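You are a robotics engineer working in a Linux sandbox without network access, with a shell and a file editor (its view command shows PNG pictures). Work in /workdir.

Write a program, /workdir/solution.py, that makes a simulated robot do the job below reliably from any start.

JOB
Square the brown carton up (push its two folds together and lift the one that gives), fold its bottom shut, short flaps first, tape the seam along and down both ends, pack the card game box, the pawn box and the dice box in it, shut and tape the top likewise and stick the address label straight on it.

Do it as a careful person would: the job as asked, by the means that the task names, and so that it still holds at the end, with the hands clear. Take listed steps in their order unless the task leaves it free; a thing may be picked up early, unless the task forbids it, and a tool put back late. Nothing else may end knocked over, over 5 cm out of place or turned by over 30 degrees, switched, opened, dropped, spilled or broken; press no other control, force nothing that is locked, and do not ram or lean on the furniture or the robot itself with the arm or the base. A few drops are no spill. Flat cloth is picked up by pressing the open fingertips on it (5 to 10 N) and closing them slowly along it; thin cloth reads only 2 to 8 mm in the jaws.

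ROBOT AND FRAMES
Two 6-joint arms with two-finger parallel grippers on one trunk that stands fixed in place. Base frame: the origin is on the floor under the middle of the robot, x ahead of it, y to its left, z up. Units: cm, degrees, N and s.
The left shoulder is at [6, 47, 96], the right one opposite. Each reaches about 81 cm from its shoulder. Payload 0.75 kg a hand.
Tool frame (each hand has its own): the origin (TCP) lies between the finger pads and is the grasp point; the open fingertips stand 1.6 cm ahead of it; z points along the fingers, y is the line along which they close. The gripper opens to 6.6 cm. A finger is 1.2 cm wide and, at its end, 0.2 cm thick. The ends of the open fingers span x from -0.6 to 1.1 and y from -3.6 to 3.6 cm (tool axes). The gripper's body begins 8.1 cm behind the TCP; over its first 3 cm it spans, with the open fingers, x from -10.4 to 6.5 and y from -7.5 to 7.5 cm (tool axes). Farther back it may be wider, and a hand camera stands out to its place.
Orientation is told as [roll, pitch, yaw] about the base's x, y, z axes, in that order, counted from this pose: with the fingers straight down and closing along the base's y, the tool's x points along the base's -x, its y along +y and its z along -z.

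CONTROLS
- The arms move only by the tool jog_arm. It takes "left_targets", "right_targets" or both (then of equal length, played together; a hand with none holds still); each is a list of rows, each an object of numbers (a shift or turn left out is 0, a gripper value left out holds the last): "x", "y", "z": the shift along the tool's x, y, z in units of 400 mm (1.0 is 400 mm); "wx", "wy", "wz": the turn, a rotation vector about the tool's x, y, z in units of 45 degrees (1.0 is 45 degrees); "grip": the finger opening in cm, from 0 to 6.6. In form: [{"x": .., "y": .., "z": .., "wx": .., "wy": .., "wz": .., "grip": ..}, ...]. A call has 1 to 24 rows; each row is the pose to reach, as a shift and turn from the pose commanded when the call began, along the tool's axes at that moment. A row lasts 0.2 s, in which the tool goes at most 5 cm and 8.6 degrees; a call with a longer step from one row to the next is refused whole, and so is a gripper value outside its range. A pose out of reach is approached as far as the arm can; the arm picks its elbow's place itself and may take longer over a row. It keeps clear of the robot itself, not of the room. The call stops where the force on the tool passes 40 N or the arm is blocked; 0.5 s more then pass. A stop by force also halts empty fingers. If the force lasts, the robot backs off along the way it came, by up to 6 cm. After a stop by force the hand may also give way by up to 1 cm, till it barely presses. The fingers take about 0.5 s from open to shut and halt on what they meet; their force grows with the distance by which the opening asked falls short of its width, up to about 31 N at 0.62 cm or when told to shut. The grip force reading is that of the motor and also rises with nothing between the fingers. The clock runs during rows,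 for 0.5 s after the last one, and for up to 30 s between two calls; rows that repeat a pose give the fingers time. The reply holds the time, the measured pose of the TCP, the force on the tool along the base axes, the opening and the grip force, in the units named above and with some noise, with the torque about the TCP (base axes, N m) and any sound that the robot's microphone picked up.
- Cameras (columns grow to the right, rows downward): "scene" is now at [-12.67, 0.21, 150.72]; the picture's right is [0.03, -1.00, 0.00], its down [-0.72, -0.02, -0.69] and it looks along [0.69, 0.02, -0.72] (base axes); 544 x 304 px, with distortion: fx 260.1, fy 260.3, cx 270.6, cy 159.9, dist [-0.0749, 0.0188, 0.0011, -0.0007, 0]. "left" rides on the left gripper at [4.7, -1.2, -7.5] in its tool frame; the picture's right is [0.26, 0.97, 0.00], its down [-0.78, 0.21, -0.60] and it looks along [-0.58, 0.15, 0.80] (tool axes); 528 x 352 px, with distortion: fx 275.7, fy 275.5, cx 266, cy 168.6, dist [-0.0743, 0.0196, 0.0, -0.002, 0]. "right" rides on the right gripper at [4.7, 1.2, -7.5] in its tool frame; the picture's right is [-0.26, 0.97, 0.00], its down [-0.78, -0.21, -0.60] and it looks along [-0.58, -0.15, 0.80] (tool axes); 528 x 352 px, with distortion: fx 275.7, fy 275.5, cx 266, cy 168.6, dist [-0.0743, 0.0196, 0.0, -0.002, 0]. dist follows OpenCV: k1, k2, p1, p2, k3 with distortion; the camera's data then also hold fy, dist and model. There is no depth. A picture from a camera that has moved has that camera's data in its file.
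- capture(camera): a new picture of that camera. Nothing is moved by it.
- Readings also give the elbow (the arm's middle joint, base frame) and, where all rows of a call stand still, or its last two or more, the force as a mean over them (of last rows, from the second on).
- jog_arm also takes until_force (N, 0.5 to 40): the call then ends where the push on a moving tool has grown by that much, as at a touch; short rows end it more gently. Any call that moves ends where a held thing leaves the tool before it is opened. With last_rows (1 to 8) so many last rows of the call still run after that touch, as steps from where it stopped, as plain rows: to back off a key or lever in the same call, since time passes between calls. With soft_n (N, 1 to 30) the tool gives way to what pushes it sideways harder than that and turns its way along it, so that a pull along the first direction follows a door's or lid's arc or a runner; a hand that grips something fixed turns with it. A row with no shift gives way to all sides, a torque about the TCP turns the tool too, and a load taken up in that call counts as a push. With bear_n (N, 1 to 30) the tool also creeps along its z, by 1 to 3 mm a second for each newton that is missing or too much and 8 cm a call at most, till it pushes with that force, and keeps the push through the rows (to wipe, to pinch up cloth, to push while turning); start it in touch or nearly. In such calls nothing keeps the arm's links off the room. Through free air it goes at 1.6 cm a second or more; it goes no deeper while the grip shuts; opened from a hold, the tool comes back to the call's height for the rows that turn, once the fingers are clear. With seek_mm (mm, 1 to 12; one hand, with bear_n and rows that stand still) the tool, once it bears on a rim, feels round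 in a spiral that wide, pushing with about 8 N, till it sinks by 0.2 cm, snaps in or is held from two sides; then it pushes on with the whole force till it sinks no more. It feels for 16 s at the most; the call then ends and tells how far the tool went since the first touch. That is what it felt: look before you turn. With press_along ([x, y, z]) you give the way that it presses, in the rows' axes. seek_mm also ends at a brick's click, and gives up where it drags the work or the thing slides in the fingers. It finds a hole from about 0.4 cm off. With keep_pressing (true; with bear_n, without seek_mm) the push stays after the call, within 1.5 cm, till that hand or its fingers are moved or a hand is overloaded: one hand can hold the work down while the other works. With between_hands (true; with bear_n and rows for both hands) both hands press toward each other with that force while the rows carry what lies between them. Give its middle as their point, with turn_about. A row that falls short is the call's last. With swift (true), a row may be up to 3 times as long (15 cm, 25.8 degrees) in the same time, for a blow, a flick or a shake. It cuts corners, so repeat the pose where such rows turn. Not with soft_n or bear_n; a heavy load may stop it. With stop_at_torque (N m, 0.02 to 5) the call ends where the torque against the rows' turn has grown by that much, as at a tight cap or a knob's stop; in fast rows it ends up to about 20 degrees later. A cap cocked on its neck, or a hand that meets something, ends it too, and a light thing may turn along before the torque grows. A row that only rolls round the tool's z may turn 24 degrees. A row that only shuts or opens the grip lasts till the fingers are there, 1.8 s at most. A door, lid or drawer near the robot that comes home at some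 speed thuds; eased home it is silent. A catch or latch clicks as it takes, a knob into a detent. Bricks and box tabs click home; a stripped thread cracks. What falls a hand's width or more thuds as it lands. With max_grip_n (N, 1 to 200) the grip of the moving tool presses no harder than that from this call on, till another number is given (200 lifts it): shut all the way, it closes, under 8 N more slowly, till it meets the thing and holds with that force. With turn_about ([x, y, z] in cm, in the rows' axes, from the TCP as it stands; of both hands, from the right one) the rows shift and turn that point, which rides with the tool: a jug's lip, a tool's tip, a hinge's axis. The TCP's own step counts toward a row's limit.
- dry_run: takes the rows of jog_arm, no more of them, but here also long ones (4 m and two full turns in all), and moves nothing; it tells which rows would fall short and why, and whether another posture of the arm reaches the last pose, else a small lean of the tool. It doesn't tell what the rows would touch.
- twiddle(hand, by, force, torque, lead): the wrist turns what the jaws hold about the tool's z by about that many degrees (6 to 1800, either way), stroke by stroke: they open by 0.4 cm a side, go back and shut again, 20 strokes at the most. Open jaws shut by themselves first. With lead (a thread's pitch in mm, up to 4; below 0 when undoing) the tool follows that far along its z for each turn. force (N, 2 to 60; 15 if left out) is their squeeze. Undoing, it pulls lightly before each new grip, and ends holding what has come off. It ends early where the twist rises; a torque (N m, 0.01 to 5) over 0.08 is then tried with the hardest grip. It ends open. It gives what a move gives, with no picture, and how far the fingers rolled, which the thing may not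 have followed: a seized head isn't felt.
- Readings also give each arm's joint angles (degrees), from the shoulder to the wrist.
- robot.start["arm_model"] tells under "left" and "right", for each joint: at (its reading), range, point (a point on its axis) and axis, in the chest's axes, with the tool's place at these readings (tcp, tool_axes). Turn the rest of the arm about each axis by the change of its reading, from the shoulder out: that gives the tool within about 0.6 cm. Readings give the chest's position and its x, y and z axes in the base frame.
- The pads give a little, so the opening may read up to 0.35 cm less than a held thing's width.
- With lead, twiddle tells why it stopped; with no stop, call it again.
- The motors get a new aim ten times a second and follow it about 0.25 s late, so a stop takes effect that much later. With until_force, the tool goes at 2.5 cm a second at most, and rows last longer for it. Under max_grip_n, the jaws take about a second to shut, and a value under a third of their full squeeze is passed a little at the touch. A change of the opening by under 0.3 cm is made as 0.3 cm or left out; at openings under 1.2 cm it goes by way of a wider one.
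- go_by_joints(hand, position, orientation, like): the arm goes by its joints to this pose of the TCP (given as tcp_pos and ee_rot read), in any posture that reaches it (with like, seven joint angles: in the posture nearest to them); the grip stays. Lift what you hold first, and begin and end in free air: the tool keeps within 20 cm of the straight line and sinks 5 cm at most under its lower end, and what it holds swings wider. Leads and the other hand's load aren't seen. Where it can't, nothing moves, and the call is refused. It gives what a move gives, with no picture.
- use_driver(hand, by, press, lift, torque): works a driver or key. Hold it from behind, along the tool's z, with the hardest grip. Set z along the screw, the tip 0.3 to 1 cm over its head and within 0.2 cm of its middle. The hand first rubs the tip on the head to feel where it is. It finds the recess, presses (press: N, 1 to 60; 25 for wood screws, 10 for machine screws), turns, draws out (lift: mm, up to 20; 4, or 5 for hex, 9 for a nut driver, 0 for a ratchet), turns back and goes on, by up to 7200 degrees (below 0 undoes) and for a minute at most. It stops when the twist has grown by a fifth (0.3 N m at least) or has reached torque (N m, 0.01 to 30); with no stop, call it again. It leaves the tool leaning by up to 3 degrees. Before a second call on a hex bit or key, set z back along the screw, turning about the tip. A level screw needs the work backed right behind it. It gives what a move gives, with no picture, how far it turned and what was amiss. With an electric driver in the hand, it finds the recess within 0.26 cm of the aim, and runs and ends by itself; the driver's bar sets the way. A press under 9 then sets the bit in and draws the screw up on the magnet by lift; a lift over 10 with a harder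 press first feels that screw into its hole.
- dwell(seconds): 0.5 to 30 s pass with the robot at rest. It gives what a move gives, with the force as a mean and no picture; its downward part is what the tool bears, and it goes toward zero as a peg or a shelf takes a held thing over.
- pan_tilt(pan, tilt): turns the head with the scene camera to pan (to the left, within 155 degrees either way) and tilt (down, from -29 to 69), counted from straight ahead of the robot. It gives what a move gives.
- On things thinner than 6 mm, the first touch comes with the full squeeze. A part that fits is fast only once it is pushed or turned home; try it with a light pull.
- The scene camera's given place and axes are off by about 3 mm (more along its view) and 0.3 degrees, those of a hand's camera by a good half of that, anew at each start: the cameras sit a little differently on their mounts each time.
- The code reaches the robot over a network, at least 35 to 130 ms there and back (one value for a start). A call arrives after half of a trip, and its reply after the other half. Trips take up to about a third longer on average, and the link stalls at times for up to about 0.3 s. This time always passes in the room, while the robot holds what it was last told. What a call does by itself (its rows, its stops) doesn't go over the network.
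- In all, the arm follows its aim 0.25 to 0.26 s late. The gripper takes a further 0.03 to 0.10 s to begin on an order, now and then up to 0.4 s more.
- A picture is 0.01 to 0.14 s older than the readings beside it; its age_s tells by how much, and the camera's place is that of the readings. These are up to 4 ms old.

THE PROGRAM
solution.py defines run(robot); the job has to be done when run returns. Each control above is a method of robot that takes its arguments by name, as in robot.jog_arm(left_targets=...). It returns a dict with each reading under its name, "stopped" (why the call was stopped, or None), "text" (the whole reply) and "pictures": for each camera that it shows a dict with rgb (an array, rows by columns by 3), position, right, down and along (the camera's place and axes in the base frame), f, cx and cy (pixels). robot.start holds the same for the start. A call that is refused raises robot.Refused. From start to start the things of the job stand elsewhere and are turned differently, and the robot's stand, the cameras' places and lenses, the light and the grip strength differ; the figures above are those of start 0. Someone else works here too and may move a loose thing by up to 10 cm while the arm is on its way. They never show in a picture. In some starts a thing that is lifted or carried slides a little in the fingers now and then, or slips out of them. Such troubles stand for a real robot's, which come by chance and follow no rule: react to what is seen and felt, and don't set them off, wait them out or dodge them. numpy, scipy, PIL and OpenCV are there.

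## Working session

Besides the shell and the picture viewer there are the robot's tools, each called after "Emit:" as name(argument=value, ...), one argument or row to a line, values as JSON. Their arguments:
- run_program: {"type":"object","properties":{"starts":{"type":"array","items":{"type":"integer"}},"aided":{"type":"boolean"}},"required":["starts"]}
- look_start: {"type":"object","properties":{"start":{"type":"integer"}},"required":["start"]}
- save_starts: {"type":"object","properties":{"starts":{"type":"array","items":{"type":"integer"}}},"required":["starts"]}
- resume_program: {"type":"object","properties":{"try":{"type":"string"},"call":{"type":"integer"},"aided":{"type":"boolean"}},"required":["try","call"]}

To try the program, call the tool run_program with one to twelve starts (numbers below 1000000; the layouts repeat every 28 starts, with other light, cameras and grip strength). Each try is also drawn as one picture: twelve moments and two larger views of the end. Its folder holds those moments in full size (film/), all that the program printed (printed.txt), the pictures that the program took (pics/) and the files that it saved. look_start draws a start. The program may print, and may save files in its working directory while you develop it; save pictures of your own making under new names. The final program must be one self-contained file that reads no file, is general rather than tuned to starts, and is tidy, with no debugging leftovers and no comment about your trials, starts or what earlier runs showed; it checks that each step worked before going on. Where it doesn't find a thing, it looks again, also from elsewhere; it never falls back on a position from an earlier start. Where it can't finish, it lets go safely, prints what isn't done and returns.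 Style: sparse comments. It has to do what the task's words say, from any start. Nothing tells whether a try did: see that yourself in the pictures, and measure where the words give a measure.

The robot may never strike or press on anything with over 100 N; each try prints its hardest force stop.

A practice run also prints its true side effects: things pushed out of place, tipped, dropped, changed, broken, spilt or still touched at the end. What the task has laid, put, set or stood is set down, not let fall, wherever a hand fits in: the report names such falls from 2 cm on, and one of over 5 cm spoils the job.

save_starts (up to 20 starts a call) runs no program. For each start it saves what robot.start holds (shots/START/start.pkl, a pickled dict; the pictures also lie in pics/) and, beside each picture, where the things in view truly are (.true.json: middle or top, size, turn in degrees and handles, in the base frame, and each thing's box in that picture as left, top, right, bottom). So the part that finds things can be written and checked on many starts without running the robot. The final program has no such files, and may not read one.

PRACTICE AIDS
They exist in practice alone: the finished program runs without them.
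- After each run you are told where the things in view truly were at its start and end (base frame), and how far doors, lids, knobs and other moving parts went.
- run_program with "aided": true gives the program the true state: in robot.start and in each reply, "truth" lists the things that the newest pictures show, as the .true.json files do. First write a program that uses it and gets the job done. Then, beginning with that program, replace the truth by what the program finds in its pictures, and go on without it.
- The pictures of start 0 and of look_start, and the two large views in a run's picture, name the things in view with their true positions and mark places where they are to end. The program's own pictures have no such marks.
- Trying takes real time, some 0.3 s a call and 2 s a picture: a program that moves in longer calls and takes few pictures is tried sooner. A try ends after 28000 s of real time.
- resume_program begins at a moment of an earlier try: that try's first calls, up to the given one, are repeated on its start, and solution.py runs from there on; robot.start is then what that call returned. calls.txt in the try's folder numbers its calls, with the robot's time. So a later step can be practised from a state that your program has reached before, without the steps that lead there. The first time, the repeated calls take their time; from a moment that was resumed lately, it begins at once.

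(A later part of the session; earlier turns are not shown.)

Emit:
run_program(
  starts=[56,57,58,59,60,61,62,63,64,65,66,67],
  aided=true,
)

```text
start 56: the program ran to its end; ended at 946 s after 566 calls; force stops 0; side effects: none; picture: runs/087_start56/film.png
truly, at the start (base frame, cm): brown carton middle [46.4, -9.3, 76.1], turned -97.0 degrees; card game box middle [38.0, 9.3, 77.0], turned -94.0 degrees; brown carton inside top [42.0, -8.8, 84.2], turned -97.0 degrees; pawn box middle [53.7, 5.5, 77.4], turned -16.0 degrees; dice box middle [33.9, 17.3, 76.9], turned -115.0 degrees; address label middle [60.5, 16.8, 83.4], turned -97.0 degrees; brown carton front bottom flap middle [37.4, -8.3, 76.1], turned to 0.0 degrees (shut 90.0, open 0.0); brown carton left bottom flap middle [38.1, -5.3, 76.7], turned to 0.0 degrees (shut 90.0, open 0.0); brown carton back bottom flap middle [35.6, -24.2, 77.0], turned to 0.0 degrees (shut 90.0, open 0.0); brown carton left wall middle [46.8, -6.3, 76.7], turned to 2.0 degrees (shut 90.0, open 0.0); packing board middle [47.5, -17.5, 75.4], turned -97.0 degrees; brown carton back wall middle [44.6, -25.2, 77.0], turned to 178.0 degrees (shut 90.0, open 0.0); brown carton front top flap middle [55.5, -10.4, 76.1], turned to 0.0 degrees (shut 90.0, open 0.0); brown carton left top flap middle [55.5, -7.3, 76.7], turned to 0.0 degrees (shut 90.0, open 0.0); brown carton back top flap middle [53.7, -26.2, 77.0], turned to 0.0 degrees (shut 90.0, open 0.0); blue tape gun middle [43.3, -48.8, 78.8], turned 3.0 degrees
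truly, at the end (base frame, cm): brown carton middle [37.3, -19.9, 81.1], turned 147.0 degrees; address label middle [44.0, -9.8, 86.4], turned -122.0 degrees; blue tape gun middle [44.3, -49.0, 78.8], turned 5.0 degrees; brown carton front top flap middle [39.5, -16.5, 86.2], turned to 90.3 degrees (shut 90.0, open 0.0)
truly, parts that move: brown carton front bottom flap turns from 90 (shut) to 0 (open) degrees: 0 at the start, 0 to 90.4 on the way, 90.1 at the end; brown carton left bottom flap turns from 90 (shut) to 0 (open) degrees: 0 at the start, 0 to 158 on the way, 89.8 at the end; brown carton back bottom flap turns from 90 (shut) to 0 (open) degrees: 0 at the start, -2.3 to 90.5 on the way, 90.1 at the end; brown carton left wall turns from 90 (shut) to 0 (open) degrees: 2 at the start, 2 to 135 on the way, 92.1 at the end; brown carton back wall turns from 90 (shut) to 0 (open) degrees: 178 at the start, 45 to 178 on the way, 87.9 at the end; brown carton front top flap turns from 90 (shut) to 0 (open) degrees: 0 at the start, -4.7 to 90.5 on the way, 90.3 at the end; brown carton left top flap turns from 90 (shut) to 0 (open) degrees: 0 at the start, 0 to 154.9 on the way, 93.9 at the end; brown carton back top flap turns from 90 (shut) to 0 (open) degrees: 0 at the start, -2.3 to 90.4 on the way, 90.4 at the end

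start 57: the program ran to its end; ended at 928 s after 548 calls; force stops 0; side effects: none; picture: runs/087_start57/film.png
truly, at the start (base frame, cm): card game box middle [38.9, 5.6, 77.0], turned -77.0 degrees; brown carton inside top [44.1, -12.8, 84.2], turned -104.0 degrees; pawn box middle [52.5, 20.9, 77.4], turned 122.0 degrees; dice box middle [47.3, 14.3, 76.9], turned -101.0 degrees; address label middle [65.8, 10.1, 83.4], turned -104.0 degrees; brown carton back bottom flap middle [35.7, -27.1, 77.0], turned to 0.0 degrees (shut 90.0, open 0.0); brown carton front bottom flap middle [39.6, -11.6, 76.1], turned to 0.0 degrees (shut 90.0, open 0.0); brown carton left bottom flap middle [40.7, -8.8, 76.7], turned to 0.0 degrees (shut 90.0, open 0.0); brown carton back wall middle [44.5, -29.4, 77.0], turned to 178.0 degrees (shut 90.0, open 0.0); packing board middle [48.4, -22.1, 75.4], turned -104.0 degrees; brown carton left wall middle [49.2, -11.0, 76.7], turned to 2.0 degrees (shut 90.0, open 0.0); brown carton back top flap middle [53.4, -31.6, 77.0], turned to 0.0 degrees (shut 90.0, open 0.0); brown carton front top flap middle [57.3, -16.1, 76.1], turned to 0.0 degrees (shut 90.0, open 0.0); brown carton left top flap middle [57.7, -13.1, 76.7], turned to 0.0 degrees (shut 90.0, open 0.0); blue tape gun middle [40.1, -52.6, 78.8], turned -4.0 degrees; label feeder middle [68.4, 9.5, 79.6], turned -104.0 degrees
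truly, at the end (base frame, cm): brown carton middle [38.2, -20.3, 81.1], turned 145.0 degrees; address label middle [45.2, -10.6, 86.4], turned -125.0 degrees; blue tape gun middle [41.1, -53.1, 78.8], turned -7.0 degrees; brown carton front top flap middle [40.5, -17.0, 86.2], turned to 90.2 degrees (shut 90.0, open 0.0)
truly, parts that move: brown carton back bottom flap turns from 90 (shut) to 0 (open) degrees: 0 at the start, -2.4 to 90.4 on the way, 90 at the end; brown carton front bottom flap turns from 90 (shut) to 0 (open) degrees: 0 at the start, 0 to 90.4 on the way, 90 at the end; brown carton left bottom flap turns from 90 (shut) to 0 (open) degrees: 0 at the start, 0 to 158.1 on the way, 89.7 at the end; brown carton back wall turns from 90 (shut) to 0 (open) degrees: 178 at the start, 45 to 178 on the way, 87.9 at the end; brown carton left wall turns from 90 (shut) to 0 (open) degrees: 2 at the start, 2 to 135 on the way, 92.1 at the end; brown carton back top flap turns from 90 (shut) to 0 (open) degrees: 0 at the start, -0.5 to 90.4 on the way, 90.4 at the end; brown carton front top flap turns from 90 (shut) to 0 (open) degrees: 0 at the start, -3.9 to 90.4 on the way, 90.2 at the end; brown carton left top flap turns from 90 (shut) to 0 (open) degrees: 0 at the start, 0 to 157.9 on the way, 94.6 at the end

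start 58: the program ran to its end; ended at 988 s after 572 calls; force stops 0; side effects: none; picture: runs/087_start58/film.png
truly, at the start (base frame, cm): brown carton middle [48.9, 2.4, 76.1], turned -75.0 degrees; card game box middle [34.2, 16.6, 77.0], turned -72.0 degrees; brown carton inside top [44.6, 1.2, 84.2], turned -75.0 degrees; pawn box middle [45.4, 19.5, 77.4], turned -72.0 degrees; dice box middle [30.3, 25.0, 76.9], turned 99.0 degrees; address label middle [52.4, 31.8, 83.4], turned -75.0 degrees; brown carton front bottom flap middle [40.1, 0.0, 76.1], turned to 0.0 degrees (shut 90.0, open 0.0); brown carton left bottom flap middle [39.7, 3.0, 76.7], turned to 0.0 degrees (shut 90.0, open 0.0); brown carton back bottom flap middle [44.2, -15.4, 77.0], turned to 0.0 degrees (shut 90.0, open 0.0); brown carton left wall middle [48.1, 5.3, 76.7], turned to 2.0 degrees (shut 90.0, open 0.0); label feeder middle [55.0, 32.4, 79.6], turned -75.0 degrees; brown carton back wall middle [53.0, -13.1, 77.0], turned to 178.0 degrees (shut 90.0, open 0.0); packing board middle [52.9, -4.9, 75.4], turned -75.0 degrees; brown carton left top flap middle [56.6, 7.5, 76.7], turned to 0.0 degrees (shut 90.0, open 0.0); brown carton front top flap middle [57.7, 4.7, 76.1], turned to 0.0 degrees (shut 90.0, open 0.0); brown carton back top flap middle [61.8, -10.7, 77.0], turned to 0.0 degrees (shut 90.0, open 0.0)
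truly, at the end (base frame, cm): brown carton middle [39.7, -19.0, 81.1], turned 148.0 degrees; address label middle [46.1, -9.2, 86.4], turned -122.0 degrees
truly, parts that move: brown carton front bottom flap turns from 90 (shut) to 0 (open) degrees: 0 at the start, 0 to 90.4 on the way, 90.1 at the end; brown carton left bottom flap turns from 90 (shut) to 0 (open) degrees: 0 at the start, 0 to 158.4 on the way, 89.7 at the end; brown carton back bottom flap turns from 90 (shut) to 0 (open) degrees: 0 at the start, -2.6 to 90.4 on the way, 90.1 at the end; brown carton left wall turns from 90 (shut) to 0 (open) degrees: 2 at the start, 2 to 135 on the way, 92.1 at the end; brown carton back wall turns from 90 (shut) to 0 (open) degrees: 178 at the start, 45 to 178 on the way, 87.9 at the end; brown carton left top flap turns from 90 (shut) to 0 (open) degrees: 0 at the start, 0 to 155.3 on the way, 94.2 at the end; brown carton front top flap turns from 90 (shut) to 0 (open) degrees: 0 at the start, -4.8 to 90.5 on the way, 90.3 at the end; brown carton back top flap turns from 90 (shut) to 0 (open) degrees: 0 at the start, -2.3 to 90.4 on the way, 90.4 at the end

start 59: the program ran to its end; ended at 1080 s after 658 calls; force stops 0; side effects: none; picture: runs/087_start59/film.png
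truly, at the start (base frame, cm): brown carton middle [45.7, -15.3, 76.1], turned -76.0 degrees; card game box middle [31.8, 3.7, 77.0], turned -12.0 degrees; brown carton inside top [41.4, -16.4, 84.2], turned -76.0 degrees; pawn box middle [50.6, 2.4, 77.4], turned -6.0 degrees; dice box middle [35.9, 21.2, 76.9], turned 96.0 degrees; address label middle [56.4, 15.9, 83.4], turned -85.0 degrees; brown carton left bottom flap middle [36.5, -14.5, 76.7], turned to 0.0 degrees (shut 90.0, open 0.0); brown carton front bottom flap middle [36.9, -17.5, 76.1], turned to 0.0 degrees (shut 90.0, open 0.0); brown carton back bottom flap middle [40.8, -33.0, 77.0], turned to 0.0 degrees (shut 90.0, open 0.0); brown carton left wall middle [45.0, -12.3, 76.7], turned to 2.0 degrees (shut 90.0, open 0.0); label feeder middle [59.0, 16.1, 79.6], turned -85.0 degrees; brown carton back wall middle [49.7, -30.7, 77.0], turned to 178.0 degrees (shut 90.0, open 0.0); packing board middle [50.4, -20.2, 75.4], turned -85.0 degrees; brown carton left top flap middle [53.4, -10.2, 76.7], turned to 0.0 degrees (shut 90.0, open 0.0); brown carton front top flap middle [54.6, -13.0, 76.1], turned to 0.0 degrees (shut 90.0, open 0.0); brown carton back top flap middle [58.5, -28.5, 77.0], turned to 0.0 degrees (shut 90.0, open 0.0)
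truly, at the end (base frame, cm): brown carton middle [38.5, -19.3, 81.1], turned 146.0 degrees; address label middle [45.4, -9.2, 86.4], turned -124.0 degrees; blue tape gun middle [54.4, -52.4, 78.8], turned 11.0 degrees
truly, parts that move: brown carton left bottom flap turns from 90 (shut) to 0 (open) degrees: 0 at the start, 0 to 157.9 on the way, 89.8 at the end; brown carton front bottom flap turns from 90 (shut) to 0 (open) degrees: 0 at the start, 0 to 90.4 on the way, 90.1 at the end; brown carton back bottom flap turns from 90 (shut) to 0 (open) degrees: 0 at the start, -2.3 to 90.5 on the way, 90.1 at the end; brown carton left wall turns from 90 (shut) to 0 (open) degrees: 2 at the start, 2 to 135 on the way, 92 at the end; brown carton back wall turns from 90 (shut) to 0 (open) degrees: 178 at the start, 45 to 178 on the way, 88 at the end; brown carton left top flap turns from 90 (shut) to 0 (open) degrees: 0 at the start, 0 to 156 on the way, 94.6 at the end; brown carton front top flap turns from 90 (shut) to 0 (open) degrees: 0 at the start, -4 to 90.4 on the way, 90.3 at the end; brown carton back top flap turns from 90 (shut) to 0 (open) degrees: 0 at the start, -1.8 to 90.4 on the way, 90.4 at the end

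start 60: the program ran to its end; ended at 973 s after 603 calls; force stops 0; side effects: none; picture: runs/087_start60/film.png
truly, at the start (base frame, cm): brown carton middle [42.6, 0.4, 76.1], turned -86.0 degrees; card game box middle [26.3, 18.7, 77.0], turned 16.0 degrees; brown carton inside top [38.2, 0.1, 84.2], turned -86.0 degrees; pawn box middle [42.5, 17.9, 77.4], turned -83.0 degrees; dice box middle [30.6, 28.6, 76.9], turned 96.0 degrees; address label middle [51.8, 28.5, 83.4], turned -86.0 degrees; brown carton left bottom flap middle [33.7, 2.8, 76.7], turned to 0.0 degrees (shut 90.0, open 0.0); brown carton front bottom flap middle [33.5, -0.2, 76.1], turned to 0.0 degrees (shut 90.0, open 0.0); brown carton left wall middle [42.4, 3.4, 76.7], turned to 2.0 degrees (shut 90.0, open 0.0); brown carton back bottom flap middle [34.5, -16.2, 77.0], turned to 0.0 degrees (shut 90.0, open 0.0); packing board middle [45.1, -7.5, 75.4], turned -86.0 degrees; brown carton back wall middle [43.6, -15.6, 77.0], turned to 178.0 degrees (shut 90.0, open 0.0); label feeder middle [54.4, 28.7, 79.6], turned -86.0 degrees; brown carton left top flap middle [51.1, 3.9, 76.7], turned to 0.0 degrees (shut 90.0, open 0.0); brown carton front top flap middle [51.7, 1.0, 76.1], turned to 0.0 degrees (shut 90.0, open 0.0); brown carton back top flap middle [52.8, -15.0, 77.0], turned to 0.0 degrees (shut 90.0, open 0.0)
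truly, at the end (base frame, cm): brown carton middle [38.3, -19.7, 81.1], turned 146.0 degrees; address label middle [45.4, -9.7, 86.4], turned -124.0 degrees; blue tape gun middle [48.5, -39.0, 78.8], turned 15.0 degrees
truly, parts that move: brown carton left bottom flap turns from 90 (shut) to 0 (open) degrees: 0 at the start, 0 to 157.6 on the way, 89.8 at the end; brown carton front bottom flap turns from 90 (shut) to 0 (open) degrees: 0 at the start, 0 to 90.5 on the way, 90.1 at the end; brown carton left wall turns from 90 (shut) to 0 (open) degrees: 2 at the start, 2 to 135 on the way, 92 at the end; brown carton back bottom flap turns from 90 (shut) to 0 (open) degrees: 0 at the start, -2.3 to 90.5 on the way, 90.1 at the end; brown carton back wall turns from 90 (shut) to 0 (open) degrees: 178 at the start, 45 to 178 on the way, 88 at the end; brown carton left top flap turns from 90 (shut) to 0 (open) degrees: 0 at the start, 0 to 157.5 on the way, 95.5 at the end; brown carton front top flap turns from 90 (shut) to 0 (open) degrees: 0 at the start, -4.6 to 90.4 on the way, 90.3 at the end; brown carton back top flap turns from 90 (shut) to 0 (open) degrees: 0 at the start, -2.1 to 90.4 on the way, 90.4 at the end

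start 61: the program ran to its end; ended at 975 s after 572 calls; force stops 0; side effects: none; picture: runs/087_start61/film.png
truly, at the start (base frame, cm): brown carton middle [48.7, -11.5, 76.1], turned -91.0 degrees; card game box middle [31.7, 11.2, 77.0], turned -156.0 degrees; brown carton inside top [44.3, -11.5, 84.2], turned -91.0 degrees; pawn box middle [42.0, 9.6, 77.4], turned 151.0 degrees; dice box middle [29.0, 20.7, 76.9], turned -86.0 degrees; address label middle [52.6, 13.1, 83.4], turned -88.0 degrees; brown carton back bottom flap middle [39.4, -27.4, 77.0], turned to 0.0 degrees (shut 90.0, open 0.0); brown carton front bottom flap middle [39.6, -11.4, 76.1], turned to 0.0 degrees (shut 90.0, open 0.0); brown carton left bottom flap middle [40.0, -8.4, 76.7], turned to 0.0 degrees (shut 90.0, open 0.0); packing board middle [44.8, -22.7, 75.4], turned -88.0 degrees; brown carton back wall middle [48.5, -27.5, 77.0], turned to 178.0 degrees (shut 90.0, open 0.0); brown carton left wall middle [48.8, -8.5, 76.7], turned to 2.0 degrees (shut 90.0, open 0.0); brown carton back top flap middle [57.6, -27.6, 77.0], turned to 0.0 degrees (shut 90.0, open 0.0); brown carton front top flap middle [57.9, -11.7, 76.1], turned to 0.0 degrees (shut 90.0, open 0.0); brown carton left top flap middle [57.5, -8.6, 76.7], turned to 0.0 degrees (shut 90.0, open 0.0); label feeder middle [55.2, 13.2, 79.6], turned -88.0 degrees
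truly, at the end (base frame, cm): brown carton middle [37.4, -20.2, 81.1], turned 145.0 degrees; address label middle [44.3, -10.3, 86.4], turned -124.0 degrees; blue tape gun middle [46.0, -54.1, 78.8], turned 12.0 degrees; brown carton front top flap middle [39.7, -16.9, 86.2], turned to 90.3 degrees (shut 90.0, open 0.0)
truly, parts that move: brown carton back bottom flap turns from 90 (shut) to 0 (open) degrees: 0 at the start, -2.5 to 90.4 on the way, 90 at the end; brown carton front bottom flap turns from 90 (shut) to 0 (open) degrees: 0 at the start, 0 to 90.5 on the way, 90 at the end; brown carton left bottom flap turns from 90 (shut) to 0 (open) degrees: 0 at the start, 0 to 158 on the way, 89.8 at the end; brown carton back wall turns from 90 (shut) to 0 (open) degrees: 178 at the start, 45 to 178 on the way, 88 at the end; brown carton left wall turns from 90 (shut) to 0 (open) degrees: 2 at the start, 2 to 135 on the way, 92 at the end; brown carton back top flap turns from 90 (shut) to 0 (open) degrees: 0 at the start, -0.8 to 90.4 on the way, 90.4 at the end; brown carton front top flap turns from 90 (shut) to 0 (open) degrees: 0 at the start, -4.1 to 90.5 on the way, 90.3 at the end; brown carton left top flap turns from 90 (shut) to 0 (open) degrees: 0 at the start, 0 to 156.7 on the way, 95.1 at the end

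start 62: the program ran to its end; ended at 1000 s after 588 calls; force stops 0; side effects: none; picture: runs/087_start62/film.png
truly, at the start (base frame, cm): brown carton middle [44.6, -4.2, 76.1], turned -83.0 degrees; card game box middle [32.9, 15.3, 77.0], turned 49.0 degrees; brown carton inside top [40.2, -4.7, 84.2], turned -83.0 degrees; pawn box middle [43.5, 25.5, 77.4], turned 27.0 degrees; dice box middle [27.5, 28.3, 76.9], turned -156.0 degrees; address label middle [52.3, 24.4, 83.4], turned -83.0 degrees; label feeder middle [54.9, 24.7, 79.6], turned -83.0 degrees; brown carton left bottom flap middle [35.6, -2.2, 76.7], turned to 0.0 degrees (shut 90.0, open 0.0); brown carton front bottom flap middle [35.6, -5.3, 76.1], turned to 0.0 degrees (shut 90.0, open 0.0); brown carton back bottom flap middle [37.4, -21.1, 77.0], turned to 0.0 degrees (shut 90.0, open 0.0); brown carton left wall middle [44.3, -1.2, 76.7], turned to 2.0 degrees (shut 90.0, open 0.0); packing board middle [47.6, -11.9, 75.4], turned -83.0 degrees; brown carton back wall middle [46.5, -20.1, 77.0], turned to 178.0 degrees (shut 90.0, open 0.0); brown carton left top flap middle [53.0, -0.2, 76.7], turned to 0.0 degrees (shut 90.0, open 0.0); brown carton front top flap middle [53.7, -3.1, 76.1], turned to 0.0 degrees (shut 90.0, open 0.0); brown carton back top flap middle [55.6, -19.0, 77.0], turned to 0.0 degrees (shut 90.0, open 0.0)
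truly, at the end (base frame, cm): brown carton middle [39.4, -20.4, 81.1], turned 149.0 degrees; address label middle [46.9, -11.1, 86.4], turned -123.0 degrees; blue tape gun middle [52.3, -42.9, 78.8], turned 18.0 degrees
truly, parts that move: brown carton left bottom flap turns from 90 (shut) to 0 (open) degrees: 0 at the start, 0 to 160.5 on the way, 89.8 at the end; brown carton front bottom flap turns from 90 (shut) to 0 (open) degrees: 0 at the start, 0 to 90.5 on the way, 90 at the end; brown carton back bottom flap turns from 90 (shut) to 0 (open) degrees: 0 at the start, -2.6 to 90.5 on the way, 90.1 at the end; brown carton left wall turns from 90 (shut) to 0 (open) degrees: 2 at the start, 2 to 135 on the way, 92.1 at the end; brown carton back wall turns from 90 (shut) to 0 (open) degrees: 178 at the start, 45 to 178 on the way, 87.9 at the end; brown carton left top flap turns from 90 (shut) to 0 (open) degrees: 0 at the start, 0 to 156.2 on the way, 94.7 at the end; brown carton front top flap turns from 90 (shut) to 0 (open) degrees: 0 at the start, -4.3 to 90.5 on the way, 90.4 at the end; brown carton back top flap turns from 90 (shut) to 0 (open) degrees: 0 at the start, -2.4 to 90.4 on the way, 90.4 at the end

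start 63: the program ran to its end; ended at 984 s after 598 calls; force stops 0; side effects: none; picture: runs/087_start63/film.png
truly, at the start (base frame, cm): brown carton middle [45.6, -5.2, 76.1], turned -84.0 degrees; card game box middle [30.2, 16.4, 77.0], turned 118.0 degrees; brown carton inside top [41.1, -5.6, 84.2], turned -84.0 degrees; pawn box middle [55.9, 10.7, 77.4], turned -96.0 degrees; dice box middle [30.1, 27.5, 76.9], turned -127.0 degrees; address label middle [53.9, 23.3, 83.4], turned -84.0 degrees; brown carton left bottom flap middle [36.6, -3.0, 76.7], turned to 0.0 degrees (shut 90.0, open 0.0); brown carton front bottom flap middle [36.5, -6.0, 76.1], turned to 0.0 degrees (shut 90.0, open 0.0); brown carton back bottom flap middle [38.0, -22.0, 77.0], turned to 0.0 degrees (shut 90.0, open 0.0); brown carton left wall middle [45.3, -2.2, 76.7], turned to 2.0 degrees (shut 90.0, open 0.0); label feeder middle [56.4, 23.5, 79.6], turned -84.0 degrees; packing board middle [48.3, -12.9, 75.4], turned -84.0 degrees; brown carton back wall middle [47.1, -21.1, 77.0], turned to 178.0 degrees (shut 90.0, open 0.0); brown carton left top flap middle [54.0, -1.3, 76.7], turned to 0.0 degrees (shut 90.0, open 0.0); brown carton front top flap middle [54.7, -4.3, 76.1], turned to 0.0 degrees (shut 90.0, open 0.0); brown carton back top flap middle [56.2, -20.2, 77.0], turned to 0.0 degrees (shut 90.0, open 0.0)
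truly, at the end (base frame, cm): brown carton middle [37.9, -21.6, 81.1], turned 151.0 degrees; address label middle [43.8, -11.1, 86.4], turned -119.0 degrees; blue tape gun middle [51.3, -44.1, 78.8], turned 17.0 degrees; brown carton front top flap middle [39.9, -18.1, 86.2], turned to 90.3 degrees (shut 90.0, open 0.0)
truly, parts that move: brown carton left bottom flap turns from 90 (shut) to 0 (open) degrees: 0 at the start, 0 to 157.8 on the way, 89.8 at the end; brown carton front bottom flap turns from 90 (shut) to 0 (open) degrees: 0 at the start, 0 to 90.5 on the way, 90.1 at the end; brown carton back bottom flap turns from 90 (shut) to 0 (open) degrees: 0 at the start, -2.3 to 90.4 on the way, 90.1 at the end; brown carton left wall turns from 90 (shut) to 0 (open) degrees: 2 at the start, 2 to 135 on the way, 92 at the end; brown carton back wall turns from 90 (shut) to 0 (open) degrees: 178 at the start, 45 to 178 on the way, 88 at the end; brown carton left top flap turns from 90 (shut) to 0 (open) degrees: 0 at the start, 0 to 157.2 on the way, 95.5 at the end; brown carton front top flap turns from 90 (shut) to 0 (open) degrees: 0 at the start, -4.1 to 90.5 on the way, 90.3 at the end; brown carton back top flap turns from 90 (shut) to 0 (open) degrees: 0 at the start, -1.2 to 90.4 on the way, 90.4 at the end

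start 64: the program ran to its end; ended at 978 s after 593 calls; force stops 0; side effects: none; picture: runs/087_start64/film.png
truly, at the start (base frame, cm): brown carton middle [47.1, -10.0, 76.1], turned -94.0 degrees; card game box middle [39.5, 8.6, 77.0], turned 160.0 degrees; brown carton inside top [42.7, -9.7, 84.2], turned -94.0 degrees; pawn box middle [45.2, 25.8, 77.4], turned 166.0 degrees; dice box middle [33.2, 22.2, 76.9], turned -98.0 degrees; address label middle [59.9, 16.7, 83.4], turned -94.0 degrees; brown carton left bottom flap middle [38.6, -6.4, 76.7], turned to 0.0 degrees (shut 90.0, open 0.0); brown carton front bottom flap middle [38.0, -9.4, 76.1], turned to 0.0 degrees (shut 90.0, open 0.0); brown carton left wall middle [47.3, -7.0, 76.7], turned to 2.0 degrees (shut 90.0, open 0.0); brown carton back bottom flap middle [37.0, -25.4, 77.0], turned to 0.0 degrees (shut 90.0, open 0.0); packing board middle [48.6, -18.1, 75.4], turned -94.0 degrees; brown carton back wall middle [46.1, -26.0, 77.0], turned to 178.0 degrees (shut 90.0, open 0.0); brown carton left top flap middle [56.0, -7.6, 76.7], turned to 0.0 degrees (shut 90.0, open 0.0); brown carton front top flap middle [56.2, -10.6, 76.1], turned to 0.0 degrees (shut 90.0, open 0.0); label feeder middle [62.5, 16.5, 79.6], turned -94.0 degrees; brown carton back top flap middle [55.2, -26.6, 77.0], turned to 0.0 degrees (shut 90.0, open 0.0)
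truly, at the end (base frame, cm): brown carton middle [38.4, -20.0, 81.1], turned 147.0 degrees; address label middle [45.0, -10.3, 86.4], turned -123.0 degrees; blue tape gun middle [47.7, -49.4, 78.8], turned 8.0 degrees; brown carton front top flap middle [40.6, -16.6, 86.2], turned to 90.3 degrees (shut 90.0, open 0.0)
truly, parts that move: brown carton left bottom flap turns from 90 (shut) to 0 (open) degrees: 0 at the start, 0 to 157.1 on the way, 89.7 at the end; brown carton front bottom flap turns from 90 (shut) to 0 (open) degrees: 0 at the start, 0 to 90.4 on the way, 90 at the end; brown carton left wall turns from 90 (shut) to 0 (open) degrees: 2 at the start, 2 to 135 on the way, 92.1 at the end; brown carton back bottom flap turns from 90 (shut) to 0 (open) degrees: 0 at the start, -2.4 to 90.4 on the way, 90 at the end; brown carton back wall turns from 90 (shut) to 0 (open) degrees: 178 at the start, 45 to 178 on the way, 87.9 at the end; brown carton left top flap turns from 90 (shut) to 0 (open) degrees: 0 at the start, 0 to 157.4 on the way, 95.6 at the end; brown carton front top flap turns from 90 (shut) to 0 (open) degrees: 0 at the start, -5 to 90.5 on the way, 90.3 at the end; brown carton back top flap turns from 90 (shut) to 0 (open) degrees: 0 at the start, -1.6 to 90.4 on the way, 90.4 at the end

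start 65: the program ran to its end; ended at 1196 s after 711 calls; force stops 0; side effects: none; picture: runs/087_start65/film.png
truly, at the start (base frame, cm): brown carton middle [45.6, -16.4, 76.1], turned -94.0 degrees; card game box middle [34.3, 7.2, 77.0], turned 110.0 degrees; brown carton inside top [41.2, -16.0, 84.2], turned -94.0 degrees; pawn box middle [45.5, 5.0, 77.4], turned 143.0 degrees; dice box middle [39.0, 15.5, 76.9], turned -76.0 degrees; address label middle [58.7, 10.2, 83.4], turned -94.0 degrees; brown carton left bottom flap middle [37.1, -12.7, 76.7], turned to 0.0 degrees (shut 90.0, open 0.0); brown carton front bottom flap middle [36.5, -15.7, 76.1], turned to 0.0 degrees (shut 90.0, open 0.0); brown carton left wall middle [45.9, -13.4, 76.7], turned to 2.0 degrees (shut 90.0, open 0.0); packing board middle [47.0, -24.5, 75.4], turned -94.0 degrees; brown carton back bottom flap middle [35.3, -31.6, 77.0], turned to 0.0 degrees (shut 90.0, open 0.0); brown carton back wall middle [44.4, -32.3, 77.0], turned to 178.0 degrees (shut 90.0, open 0.0); brown carton left top flap middle [54.6, -14.0, 76.7], turned to 0.0 degrees (shut 90.0, open 0.0); brown carton front top flap middle [54.7, -17.1, 76.1], turned to 0.0 degrees (shut 90.0, open 0.0); brown carton back top flap middle [53.5, -33.0, 77.0], turned to 0.0 degrees (shut 90.0, open 0.0); label feeder middle [61.3, 10.0, 79.6], turned -94.0 degrees
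truly, at the end (base frame, cm): brown carton middle [38.3, -20.0, 81.2], turned 149.0 degrees; address label middle [44.8, -9.6, 86.4], turned -121.0 degrees; blue tape gun middle [45.7, -56.6, 78.8], turned 4.0 degrees; brown carton front top flap middle [40.4, -16.5, 86.2], turned to 90.3 degrees (shut 90.0, open 0.0)
truly, parts that move: brown carton left bottom flap turns from 90 (shut) to 0 (open) degrees: 0 at the start, 0 to 158.4 on the way, 89.8 at the end; brown carton front bottom flap turns from 90 (shut) to 0 (open) degrees: 0 at the start, -0.1 to 90.4 on the way, 90 at the end; brown carton left wall turns from 90 (shut) to 0 (open) degrees: 2 at the start, 2 to 135 on the way, 92.1 at the end; brown carton back bottom flap turns from 90 (shut) to 0 (open) degrees: 0 at the start, -2.5 to 90.4 on the way, 90 at the end; brown carton back wall turns from 90 (shut) to 0 (open) degrees: 178 at the start, 45 to 178 on the way, 87.9 at the end; brown carton left top flap turns from 90 (shut) to 0 (open) degrees: 0 at the start, 0 to 157.4 on the way, 94.7 at the end; brown carton front top flap turns from 90 (shut) to 0 (open) degrees: 0 at the start, -4.4 to 90.4 on the way, 90.3 at the end; brown carton back top flap turns from 90 (shut) to 0 (open) degrees: 0 at the start, -2.4 to 90.4 on the way, 90.4 at the end

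start 66: the program ran to its end; ended at 492 s after 281 calls; force stops 0; side effects: none; picture: runs/087_start66/film.png
truly, at the start (base frame, cm): brown carton middle [46.4, -7.9, 76.1], turned -79.0 degrees; card game box middle [32.8, 7.2, 77.0], turned -76.0 degrees; brown carton inside top [42.0, -8.8, 84.2], turned -79.0 degrees; pawn box middle [47.2, 8.3, 77.4], turned -99.0 degrees; dice box middle [30.6, 15.5, 76.9], turned 88.0 degrees; address label middle [52.0, 21.1, 83.4], turned -79.0 degrees; brown carton left bottom flap middle [37.3, -6.7, 76.7], turned to 0.0 degrees (shut 90.0, open 0.0); brown carton front bottom flap middle [37.5, -9.7, 76.1], turned to 0.0 degrees (shut 90.0, open 0.0); brown carton left wall middle [45.9, -5.0, 76.7], turned to 2.0 degrees (shut 90.0, open 0.0); brown carton back bottom flap middle [40.5, -25.4, 77.0], turned to 0.0 degrees (shut 90.0, open 0.0); packing board middle [49.9, -15.4, 75.4], turned -79.0 degrees; brown carton back wall middle [49.5, -23.6, 77.0], turned to 178.0 degrees (shut 90.0, open 0.0); brown carton left top flap middle [54.4, -3.3, 76.7], turned to 0.0 degrees (shut 90.0, open 0.0); label feeder middle [54.5, 21.6, 79.6], turned -79.0 degrees; brown carton front top flap middle [55.4, -6.2, 76.1], turned to 0.0 degrees (shut 90.0, open 0.0); brown carton back top flap middle [58.4, -21.9, 77.0], turned to 0.0 degrees (shut 90.0, open 0.0)
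truly, at the end (base frame, cm): brown carton middle [34.5, -25.6, 81.1], turned 91.0 degrees; card game box middle [32.8, 7.2, 77.0], turned -76.0 degrees; brown carton inside top [42.7, -25.4, 76.7], turned 91.0 degrees; pawn box middle [47.2, 8.3, 77.4], turned -99.0 degrees; dice box middle [30.6, 15.5, 76.9], turned 88.0 degrees; address label middle [52.0, 21.1, 83.4], turned -79.0 degrees; brown carton right top flap middle [42.4, -14.5, 89.9], turned to 0.1 degrees (shut 90.0, open 0.0); brown carton right wall middle [42.4, -14.5, 81.1], turned to 92.1 degrees (shut 90.0, open 0.0); brown carton front top flap middle [34.5, -25.6, 90.3], turned to -0.6 degrees (shut 90.0, open 0.0); brown carton right bottom flap middle [42.4, -18.6, 76.6], turned to 91.9 degrees (shut 90.0, open 0.0); label feeder middle [54.5, 21.6, 79.6], turned -79.0 degrees; brown carton front bottom flap middle [38.6, -25.5, 76.1], turned to 90.1 degrees (shut 90.0, open 0.0); packing board middle [49.9, -15.4, 75.4], turned -79.0 degrees
truly, parts that move: brown carton left bottom flap turns from 90 (shut) to 0 (open) degrees: 0 at the start, 0 to 160.2 on the way, 93.9 at the end; brown carton front bottom flap turns from 90 (shut) to 0 (open) degrees: 0 at the start, 0 to 90.4 on the way, 90.1 at the end; brown carton left wall turns from 90 (shut) to 0 (open) degrees: 2 at the start, 2 to 135 on the way, 92.1 at the end; brown carton back bottom flap turns from 90 (shut) to 0 (open) degrees: 0 at the start, -2.3 to 90.5 on the way, 90.4 at the end; brown carton back wall turns from 90 (shut) to 0 (open) degrees: 178 at the start, 45 to 178 on the way, 87.9 at the end; brown carton left top flap turns from 90 (shut) to 0 (open) degrees: 0 at the start, 0 to 0 on the way, -0 at the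 end; brown carton front top flap turns from 90 (shut) to 0 (open) degrees: 0 at the start, -2.7 to 1.6 on the way, -0.6 at the end; brown carton back top flap turns from 90 (shut) to 0 (open) degrees: 0 at the start, -1.2 to 1.7 on the way, 0.8 at the end

start 67: the program ran to its end; ended at 929 s after 552 calls; force stops 0; side effects: none; picture: runs/087_start67/film.png
truly, at the start (base frame, cm): brown carton middle [43.6, -15.0, 76.1], turned -96.0 degrees; card game box middle [35.1, 3.6, 77.0], turned -93.0 degrees; brown carton inside top [39.2, -14.5, 84.2], turned -96.0 degrees; pawn box middle [48.6, -0.7, 77.4], turned 92.0 degrees; dice box middle [33.7, 21.3, 76.9], turned -85.0 degrees; address label middle [57.6, 11.1, 83.4], turned -96.0 degrees; brown carton back bottom flap middle [32.7, -29.8, 77.0], turned to 0.0 degrees (shut 90.0, open 0.0); brown carton front bottom flap middle [34.5, -13.9, 76.1], turned to 0.0 degrees (shut 90.0, open 0.0); brown carton left bottom flap middle [35.3, -11.0, 76.7], turned to 0.0 degrees (shut 90.0, open 0.0); brown carton back wall middle [41.8, -30.9, 77.0], turned to 178.0 degrees (shut 90.0, open 0.0); packing board middle [44.7, -23.1, 75.4], turned -96.0 degrees; brown carton left wall middle [43.9, -12.0, 76.7], turned to 2.0 degrees (shut 90.0, open 0.0); brown carton back top flap middle [50.9, -31.9, 77.0], turned to 0.0 degrees (shut 90.0, open 0.0); brown carton front top flap middle [52.7, -16.0, 76.1], turned to 0.0 degrees (shut 90.0, open 0.0); brown carton left top flap middle [52.6, -13.0, 76.7], turned to 0.0 degrees (shut 90.0, open 0.0); label feeder middle [60.2, 10.8, 79.6], turned -96.0 degrees
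truly, at the end (base frame, cm): brown carton middle [37.5, -19.6, 81.1], turned 146.0 degrees; address label middle [44.4, -9.6, 86.4], turned -124.0 degrees; blue tape gun middle [41.5, -54.6, 78.8], turned 4.0 degrees
truly, parts that move: brown carton back bottom flap turns from 90 (shut) to 0 (open) degrees: 0 at the start, -2.6 to 90.5 on the way, 90.1 at the end; brown carton front bottom flap turns from 90 (shut) to 0 (open) degrees: 0 at the start, 0 to 90.5 on the way, 90.1 at the end; brown carton left bottom flap turns from 90 (shut) to 0 (open) degrees: 0 at the start, 0 to 157.2 on the way, 89.8 at the end; brown carton back wall turns from 90 (shut) to 0 (open) degrees: 178 at the start, 45 to 178 on the way, 87.9 at the end; brown carton left wall turns from 90 (shut) to 0 (open) degrees: 2 at the start, 2 to 135 on the way, 92.1 at the end; brown carton back top flap turns from 90 (shut) to 0 (open) degrees: 0 at the start, -2 to 90.4 on the way, 90.4 at the end; brown carton front top flap turns from 90 (shut) to 0 (open) degrees: 0 at the start, -4.2 to 90.4 on the way, 90.3 at the end; brown carton left top flap turns from 90 (shut) to 0 (open) degrees: 0 at the start, 0 to 155 on the way, 94.1 at the end
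```

```bash
cd /workdir; ./lqq 087 | cut -c1-150; ./lg 087_start66 | tail -32 | cut -c1-170
```

```text
runs/087_start56
[18] see tape gun q0.90 err [0 1.3] 4 
[18] see pawn box q0.95 err [0.5 0.1] -1 
[123] see tape gun q0.91 err [-0.6 0.4] 1 
[127] see tape gun q0.90 err [-0.6 0.4] 1 
[164] near f5.4 y0.4 (-12.5,-0.1,-1.4)R (-12.5,0.3,-1.7) (-12.5,0.3,-4.8)R
[435] see tape gun q0.90 err [-0.6 -0] 0 
[438] see tape gun q0.89 err [-0.7 0] 0 
[476] near f5.4 y0.4 (-12.7,0.3,-1.2) (-12.8,0.2,-1.6)R (-12.8,0.2,-4.6)R
[562] ALL DONE
lowest carton quality 0.69
runs/087_start57
[57] see [42.3 -13.5 89] yaw -57.5 th 93.4 [0 0 0 0] q0.93 err [-0.2 -0] 2.6 th+1 [-1 0 -0 -0]
[166] near f5.4 y0.4 (-12.9,0.6,-1.4) (-13.0,0.7,-2.0)R (-13.0,0.7,-5.4)R
[390] crease 1.94 1.8
[427] gun (0, 3)
[469] SOUND heard: rip, snap, rip
[469] near f5.4 y0.4 (-12.6,0.6,-1.5) (-12.6,0.8,-1.9)R (-12.6,0.0,-5.3)R
[548] ALL DONE
lowest carton quality 0.73
runs/087_start58
[18] see tape gun q0.95 err [0.3 -0.8] -1 (old)
[121] gun (0, 6)
[123] gun (0, 6)
[165] near f5.4 y0.4 (-12.8,0.2,-1.4) (-12.8,0.2,-1.8)R (-12.8,0.1,-4.7)R
[434] gun (0, 6)
[436] gun (0, 6)
[479] near f5.4 y0.4 (-12.7,0.2,-1.5) (-12.6,0.1,-1.7)R (-12.6,-0.3,-4.8)R
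[565] ALL DONE
lowest carton quality 0.65
runs/087_start59
[18] see pawn box NONE q0.60
[19] see pawn box NONE q0.62
[20] see pawn box NONE q0.64
[22] see pawn box NONE q0.00
[173] near f5.4 y0.4 (-12.5,0.6,-0.9) (-12.5,0.5,-1.5)R (-12.6,0.3,-5.0)R
[449] far f5.6 y-0.3 (-18.9,0.5,2.3)S (12.7,-0.9,-4.3) (12.7,-0.5,-4.5)R (12.6,-1.0,-1.9) (12.6,-1.8,-1.6)R
[502] PRINT the tape has not stuck all along; trying again
[502] at seal tape lay_tape run stick
[568] SOUND heard: rip, snap, rip
[568] near f5.4 y0.4 (-12.7,-0.1,-1.2) (-12.6,-0.3,-2.1)R (-12.7,-0.5,-5.8)R
[654] ALL DONE
lowest carton quality 0.71
runs/087_start60
[121] gun (4, 0)
[166] near f5.4 y0.4 (-12.7,0.6,-1.3) (-12.7,0.9,-2.3)R (-12.7,1.0,-5.4)R
[505] SOUND heard: rip, snap, rip
[505] near f5.4 y-0.9 (-12.7,1.7,-1.6) (-12.7,2.0,-2.3) (-12.7,1.9,-2.8) (-12.7,1.0,-3.1)R (-12.8,1.0,-3.2) (-12.7,0.7,-5.6)R
[522] see tape gun q0.93 err [0.3 0.7] 2 
[592] ALL DONE
lowest carton quality 0.67
runs/087_start61
[165] near f5.4 y0.4 (-12.6,0.4,-1.2) (-12.6,0.3,-1.7)R (-12.6,0.2,-4.9)R
[209] see [42.8 -16.3 81.2] yaw -113.7 th 91.9 [0 0 0 0] q0.99 err [-0.3 0] 2.5 th-0 [0 0 -1 0]
[483] near f5.4 y0.4 (-12.9,0.2,-1.4) (-12.8,0.1,-1.9)R (-12.7,-0.1,-4.8)R
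[568] ALL DONE
lowest carton quality 0.75
runs/087_start62
[62] see [43.2 -15 89] yaw -57.1 th 92.1 [35 35 0 0] q0.84 err [-0.1 -0.4] 2.7 th+2 [-15 1 -0 0]
[165] near f5.4 y0.4 (-12.9,0.1,-1.4)R (-12.7,0.1,-1.6) (-13.0,0.3,-5.0)R
[481] near f5.4 y0.4 (-12.9,1.1,-1.5) (-12.9,1.3,-1.6)R (-12.9,1.2,-4.6)R
[499] see label q0.80 err [2 0.4] -2 
[502] see label q0.74 err [3.5 0.6] 0 
[507] PRINT the fingers missed the label; trying again
[507] at stick_label peel_label seize
[514] see label q1.00 err [0.8 0.1] 0 
[584] ALL DONE
lowest carton quality 0.67
runs/087_start63
[62] see [42.4 -13.8 89] yaw -58.2 th 92.9 [35 35 0 0] q0.81 err [-0.3 -0.1] 2.5 th+2 [0 -2 -1 -0]
[167] near f5.4 y0.4 (-12.6,0.2,-1.3) (-12.5,0.2,-1.5)R (-12.5,0.3,-4.5)R
[346] PRINT the dice box has moved; trying again
[346] at pack put_in pick confirm
[506] near f5.4 y0.4 (-12.8,0.4,-1.4) (-12.8,0.4,-1.8)R (-12.7,0.0,-4.7)R
[591] ALL DONE
lowest carton quality 0.69
runs/087_start64
[148] far f4.8 y-1.2 (12.4,1.6,-4.2) (12.2,2.0,-4.1)R (12.2,1.7,-1.3) (12.1,1.5,-1.2) (11.9,1.2,-1.1) (12.2,0.5,-4.5) (12.1,0.6,-4.2) (12.1,0.6,-1.6)R
[182] near f5.4 y-1.4 (-13.1,-0.1,-1.4)R (-13.1,-0.0,-1.3) (-13.1,-0.2,-4.5)R
[462] see tape gun q0.92 err [-0.5 -0.1] -1 
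[501] near f5.4 y0.4 (-12.5,0.4,-1.2)R (-12.5,0.4,-1.3) (-12.4,-0.0,-4.2)R
[588] ALL DONE
lowest carton quality 0.76
runs/087_start65
[18] see label q1.00 err [0.2 0.7] 0 
[18] see pawn box q0.98 err [0.2 0.5] 0 
[18] see dice box q0.98 err [-0.1 0.6] 0 
[207] PRINT the tape has not stuck all along; trying again
[207] at seal tape lay_tape run stick
[275] near f5.4 y0.4 (-12.6,0.5,-1.4) (-12.6,0.8,-2.2)R (-12.5,0.8,-5.4)R
[438] see dice box q0.54 err [0.7 0.9] 89 
[438] PRINT the dice box has moved; trying again
[438] at pack put_in pick confirm
[449] PRINT the dice box has moved; trying again
[449] at pack put_in relay pick confirm
[620] SOUND heard: rip, snap, rip
[620] near f5.4 y0.4 (-12.6,0.4,-1.3) (-12.6,0.2,-1.9)R (-12.6,-0.2,-5.2)R
[706] ALL DONE
lowest carton quality 0.67
runs/087_start66
[18] see tape gun q0.94 err [0 0.7] 1 (old)
[18] see pawn box NONE q0.61
[19] see pawn box NONE q0.52
[20] see pawn box NONE q0.62
[22] see pawn box NONE q0.16
[130] see tape gun q0.89 err [0 0.7] 2 
[134] see tape gun q0.86 err [0.1 0.9] 2 
[174] near f5.4 y0.4 (-12.7,0.6,-1.4)R (-12.6,0.5,-1.5) (-12.6,0.5,-4.4)R
[231] see card game box NONE q0.42
[231] PRINT the card game box has moved; trying again
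[231] at pack put_in pick confirm
[239] see card game box NONE q0.41
[239] PRINT the card game box has moved; trying again
[239] at pack put_in pick confirm
[247] see card game box NONE q0.41
[247] PRINT the card game box has moved; trying again
[247] at pack put_in pick confirm
[253] see pawn box NONE q0.45
[256] see card game box NONE q0.42
[256] PRINT the card game box has moved; trying again
[256] at pack put_in pick confirm
[264] see card game box NONE q0.43
[264] PRINT the card game box has moved; trying again
[264] at pack put_in pick confirm
[270] see pawn box NONE q0.44
[273] see card game box NONE q0.42
[273] PRINT the card game box has moved; trying again
[273] at pack put_in pick confirm
[281] see card game box NONE q0.42
[281] Traceback (most recent call last):
@run @experiment @insist @pack @put_in @pick @confirm <run_path>.Failed: the card game box has moved
lowest carton quality 0.8
runs/087_start67
[18] see tape gun q0.92 err [0.1 -0.7] -2 
[76] crease 2.02 1.9
[164] near f5.4 y0.4 (-12.6,0.6,-1.1)R (-12.5,0.8,-1.3) (-12.6,0.7,-4.4)R
[257] pawn box relay right [34 3 75.9] 25.0 [0 -30 -0] [-0.5 0 2.29]
[462] near f5.4 y0.4 (-12.6,0.4,-1.1) (-12.6,0.3,-1.5)R (-12.5,0.2,-4.4)R
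[547] ALL DONE
lowest carton quality 0.77
[222] r tip [35.2 -12.7 91.9] miss [-0.1 -0.4 1.2 -0.1 0.1 0.2] F [0.3 -0.8 1.8] w 0.25
[228] see [42.6 -25.6 81.2] yaw -88.5 th 92.4 [0 0 0 0] q0.84 err [-0.4 0.1] -0.0 th+0 [0 -0 -1 1]
[231] see card game box NONE q0.42
[231] PRINT the card game box has moved; trying again
[231] at pack put_in pick confirm
[236] see [42.6 -25.6 81.2] yaw -88.5 th 92.4 [0 0 0 0] q0.83 err [-0.4 0.1] 0.0 th+0 [0 -0 -1 1]
[239] see card game box NONE q0.41
[239] PRINT the card game box has moved; trying again
[239] at pack put_in pick confirm
[244] see [42.6 -25.6 81.2] yaw -88.5 th 92.4 [0 0 0 0] q0.84 err [-0.4 0.1] -0.0 th+0 [0 -0 -1 1]
[247] see card game box NONE q0.41
[247] PRINT the card game box has moved; trying again
[247] at pack put_in pick confirm
[252] see [42.6 -25.6 81.2] yaw -88.5 th 92.4 [0 0 0 0] q0.84 err [-0.4 0.1] -0.0 th+0 [0 -0 -1 1]
[253] see pawn box NONE q0.45
[256] see card game box NONE q0.42
[256] PRINT the card game box has moved; trying again
[256] at pack put_in pick confirm
[261] see [42.6 -25.6 81.2] yaw -88.5 th 92.4 [0 0 0 0] q0.83 err [-0.4 0.1] -0.0 th+0 [0 -0 -1 1]
[264] see card game box NONE q0.43
[264] PRINT the card game box has moved; trying again
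[264] at pack put_in pick confirm
[269] see [42.6 -25.6 81.2] yaw -88.5 th 92.4 [0 0 0 0] q0.83 err [-0.4 0.1] -0.0 th+0 [0 -0 -1 1]
[270] see pawn box NONE q0.44
[273] see card game box NONE q0.42
[273] PRINT the card game box has moved; trying again
[273] at pack put_in pick confirm
[278] see [42.6 -25.6 81.2] yaw -88.5 th 92.4 [0 0 0 0] q0.84 err [-0.4 0.1] -0.0 th+0 [0 -0 -1 1]
[281] see card game box NONE q0.42
[281] Traceback (most recent call last):
@run @experiment @insist @pack @put_in @pick @confirm <run_path>.Failed: the card game box has moved
[281] real time 856.33
```

```bash
cd /workdir; ./pic 2 1.1 087_start66:231 18 087_start62:499 502 087_start59:18 087_start66:22
```

```text
(no output)
```

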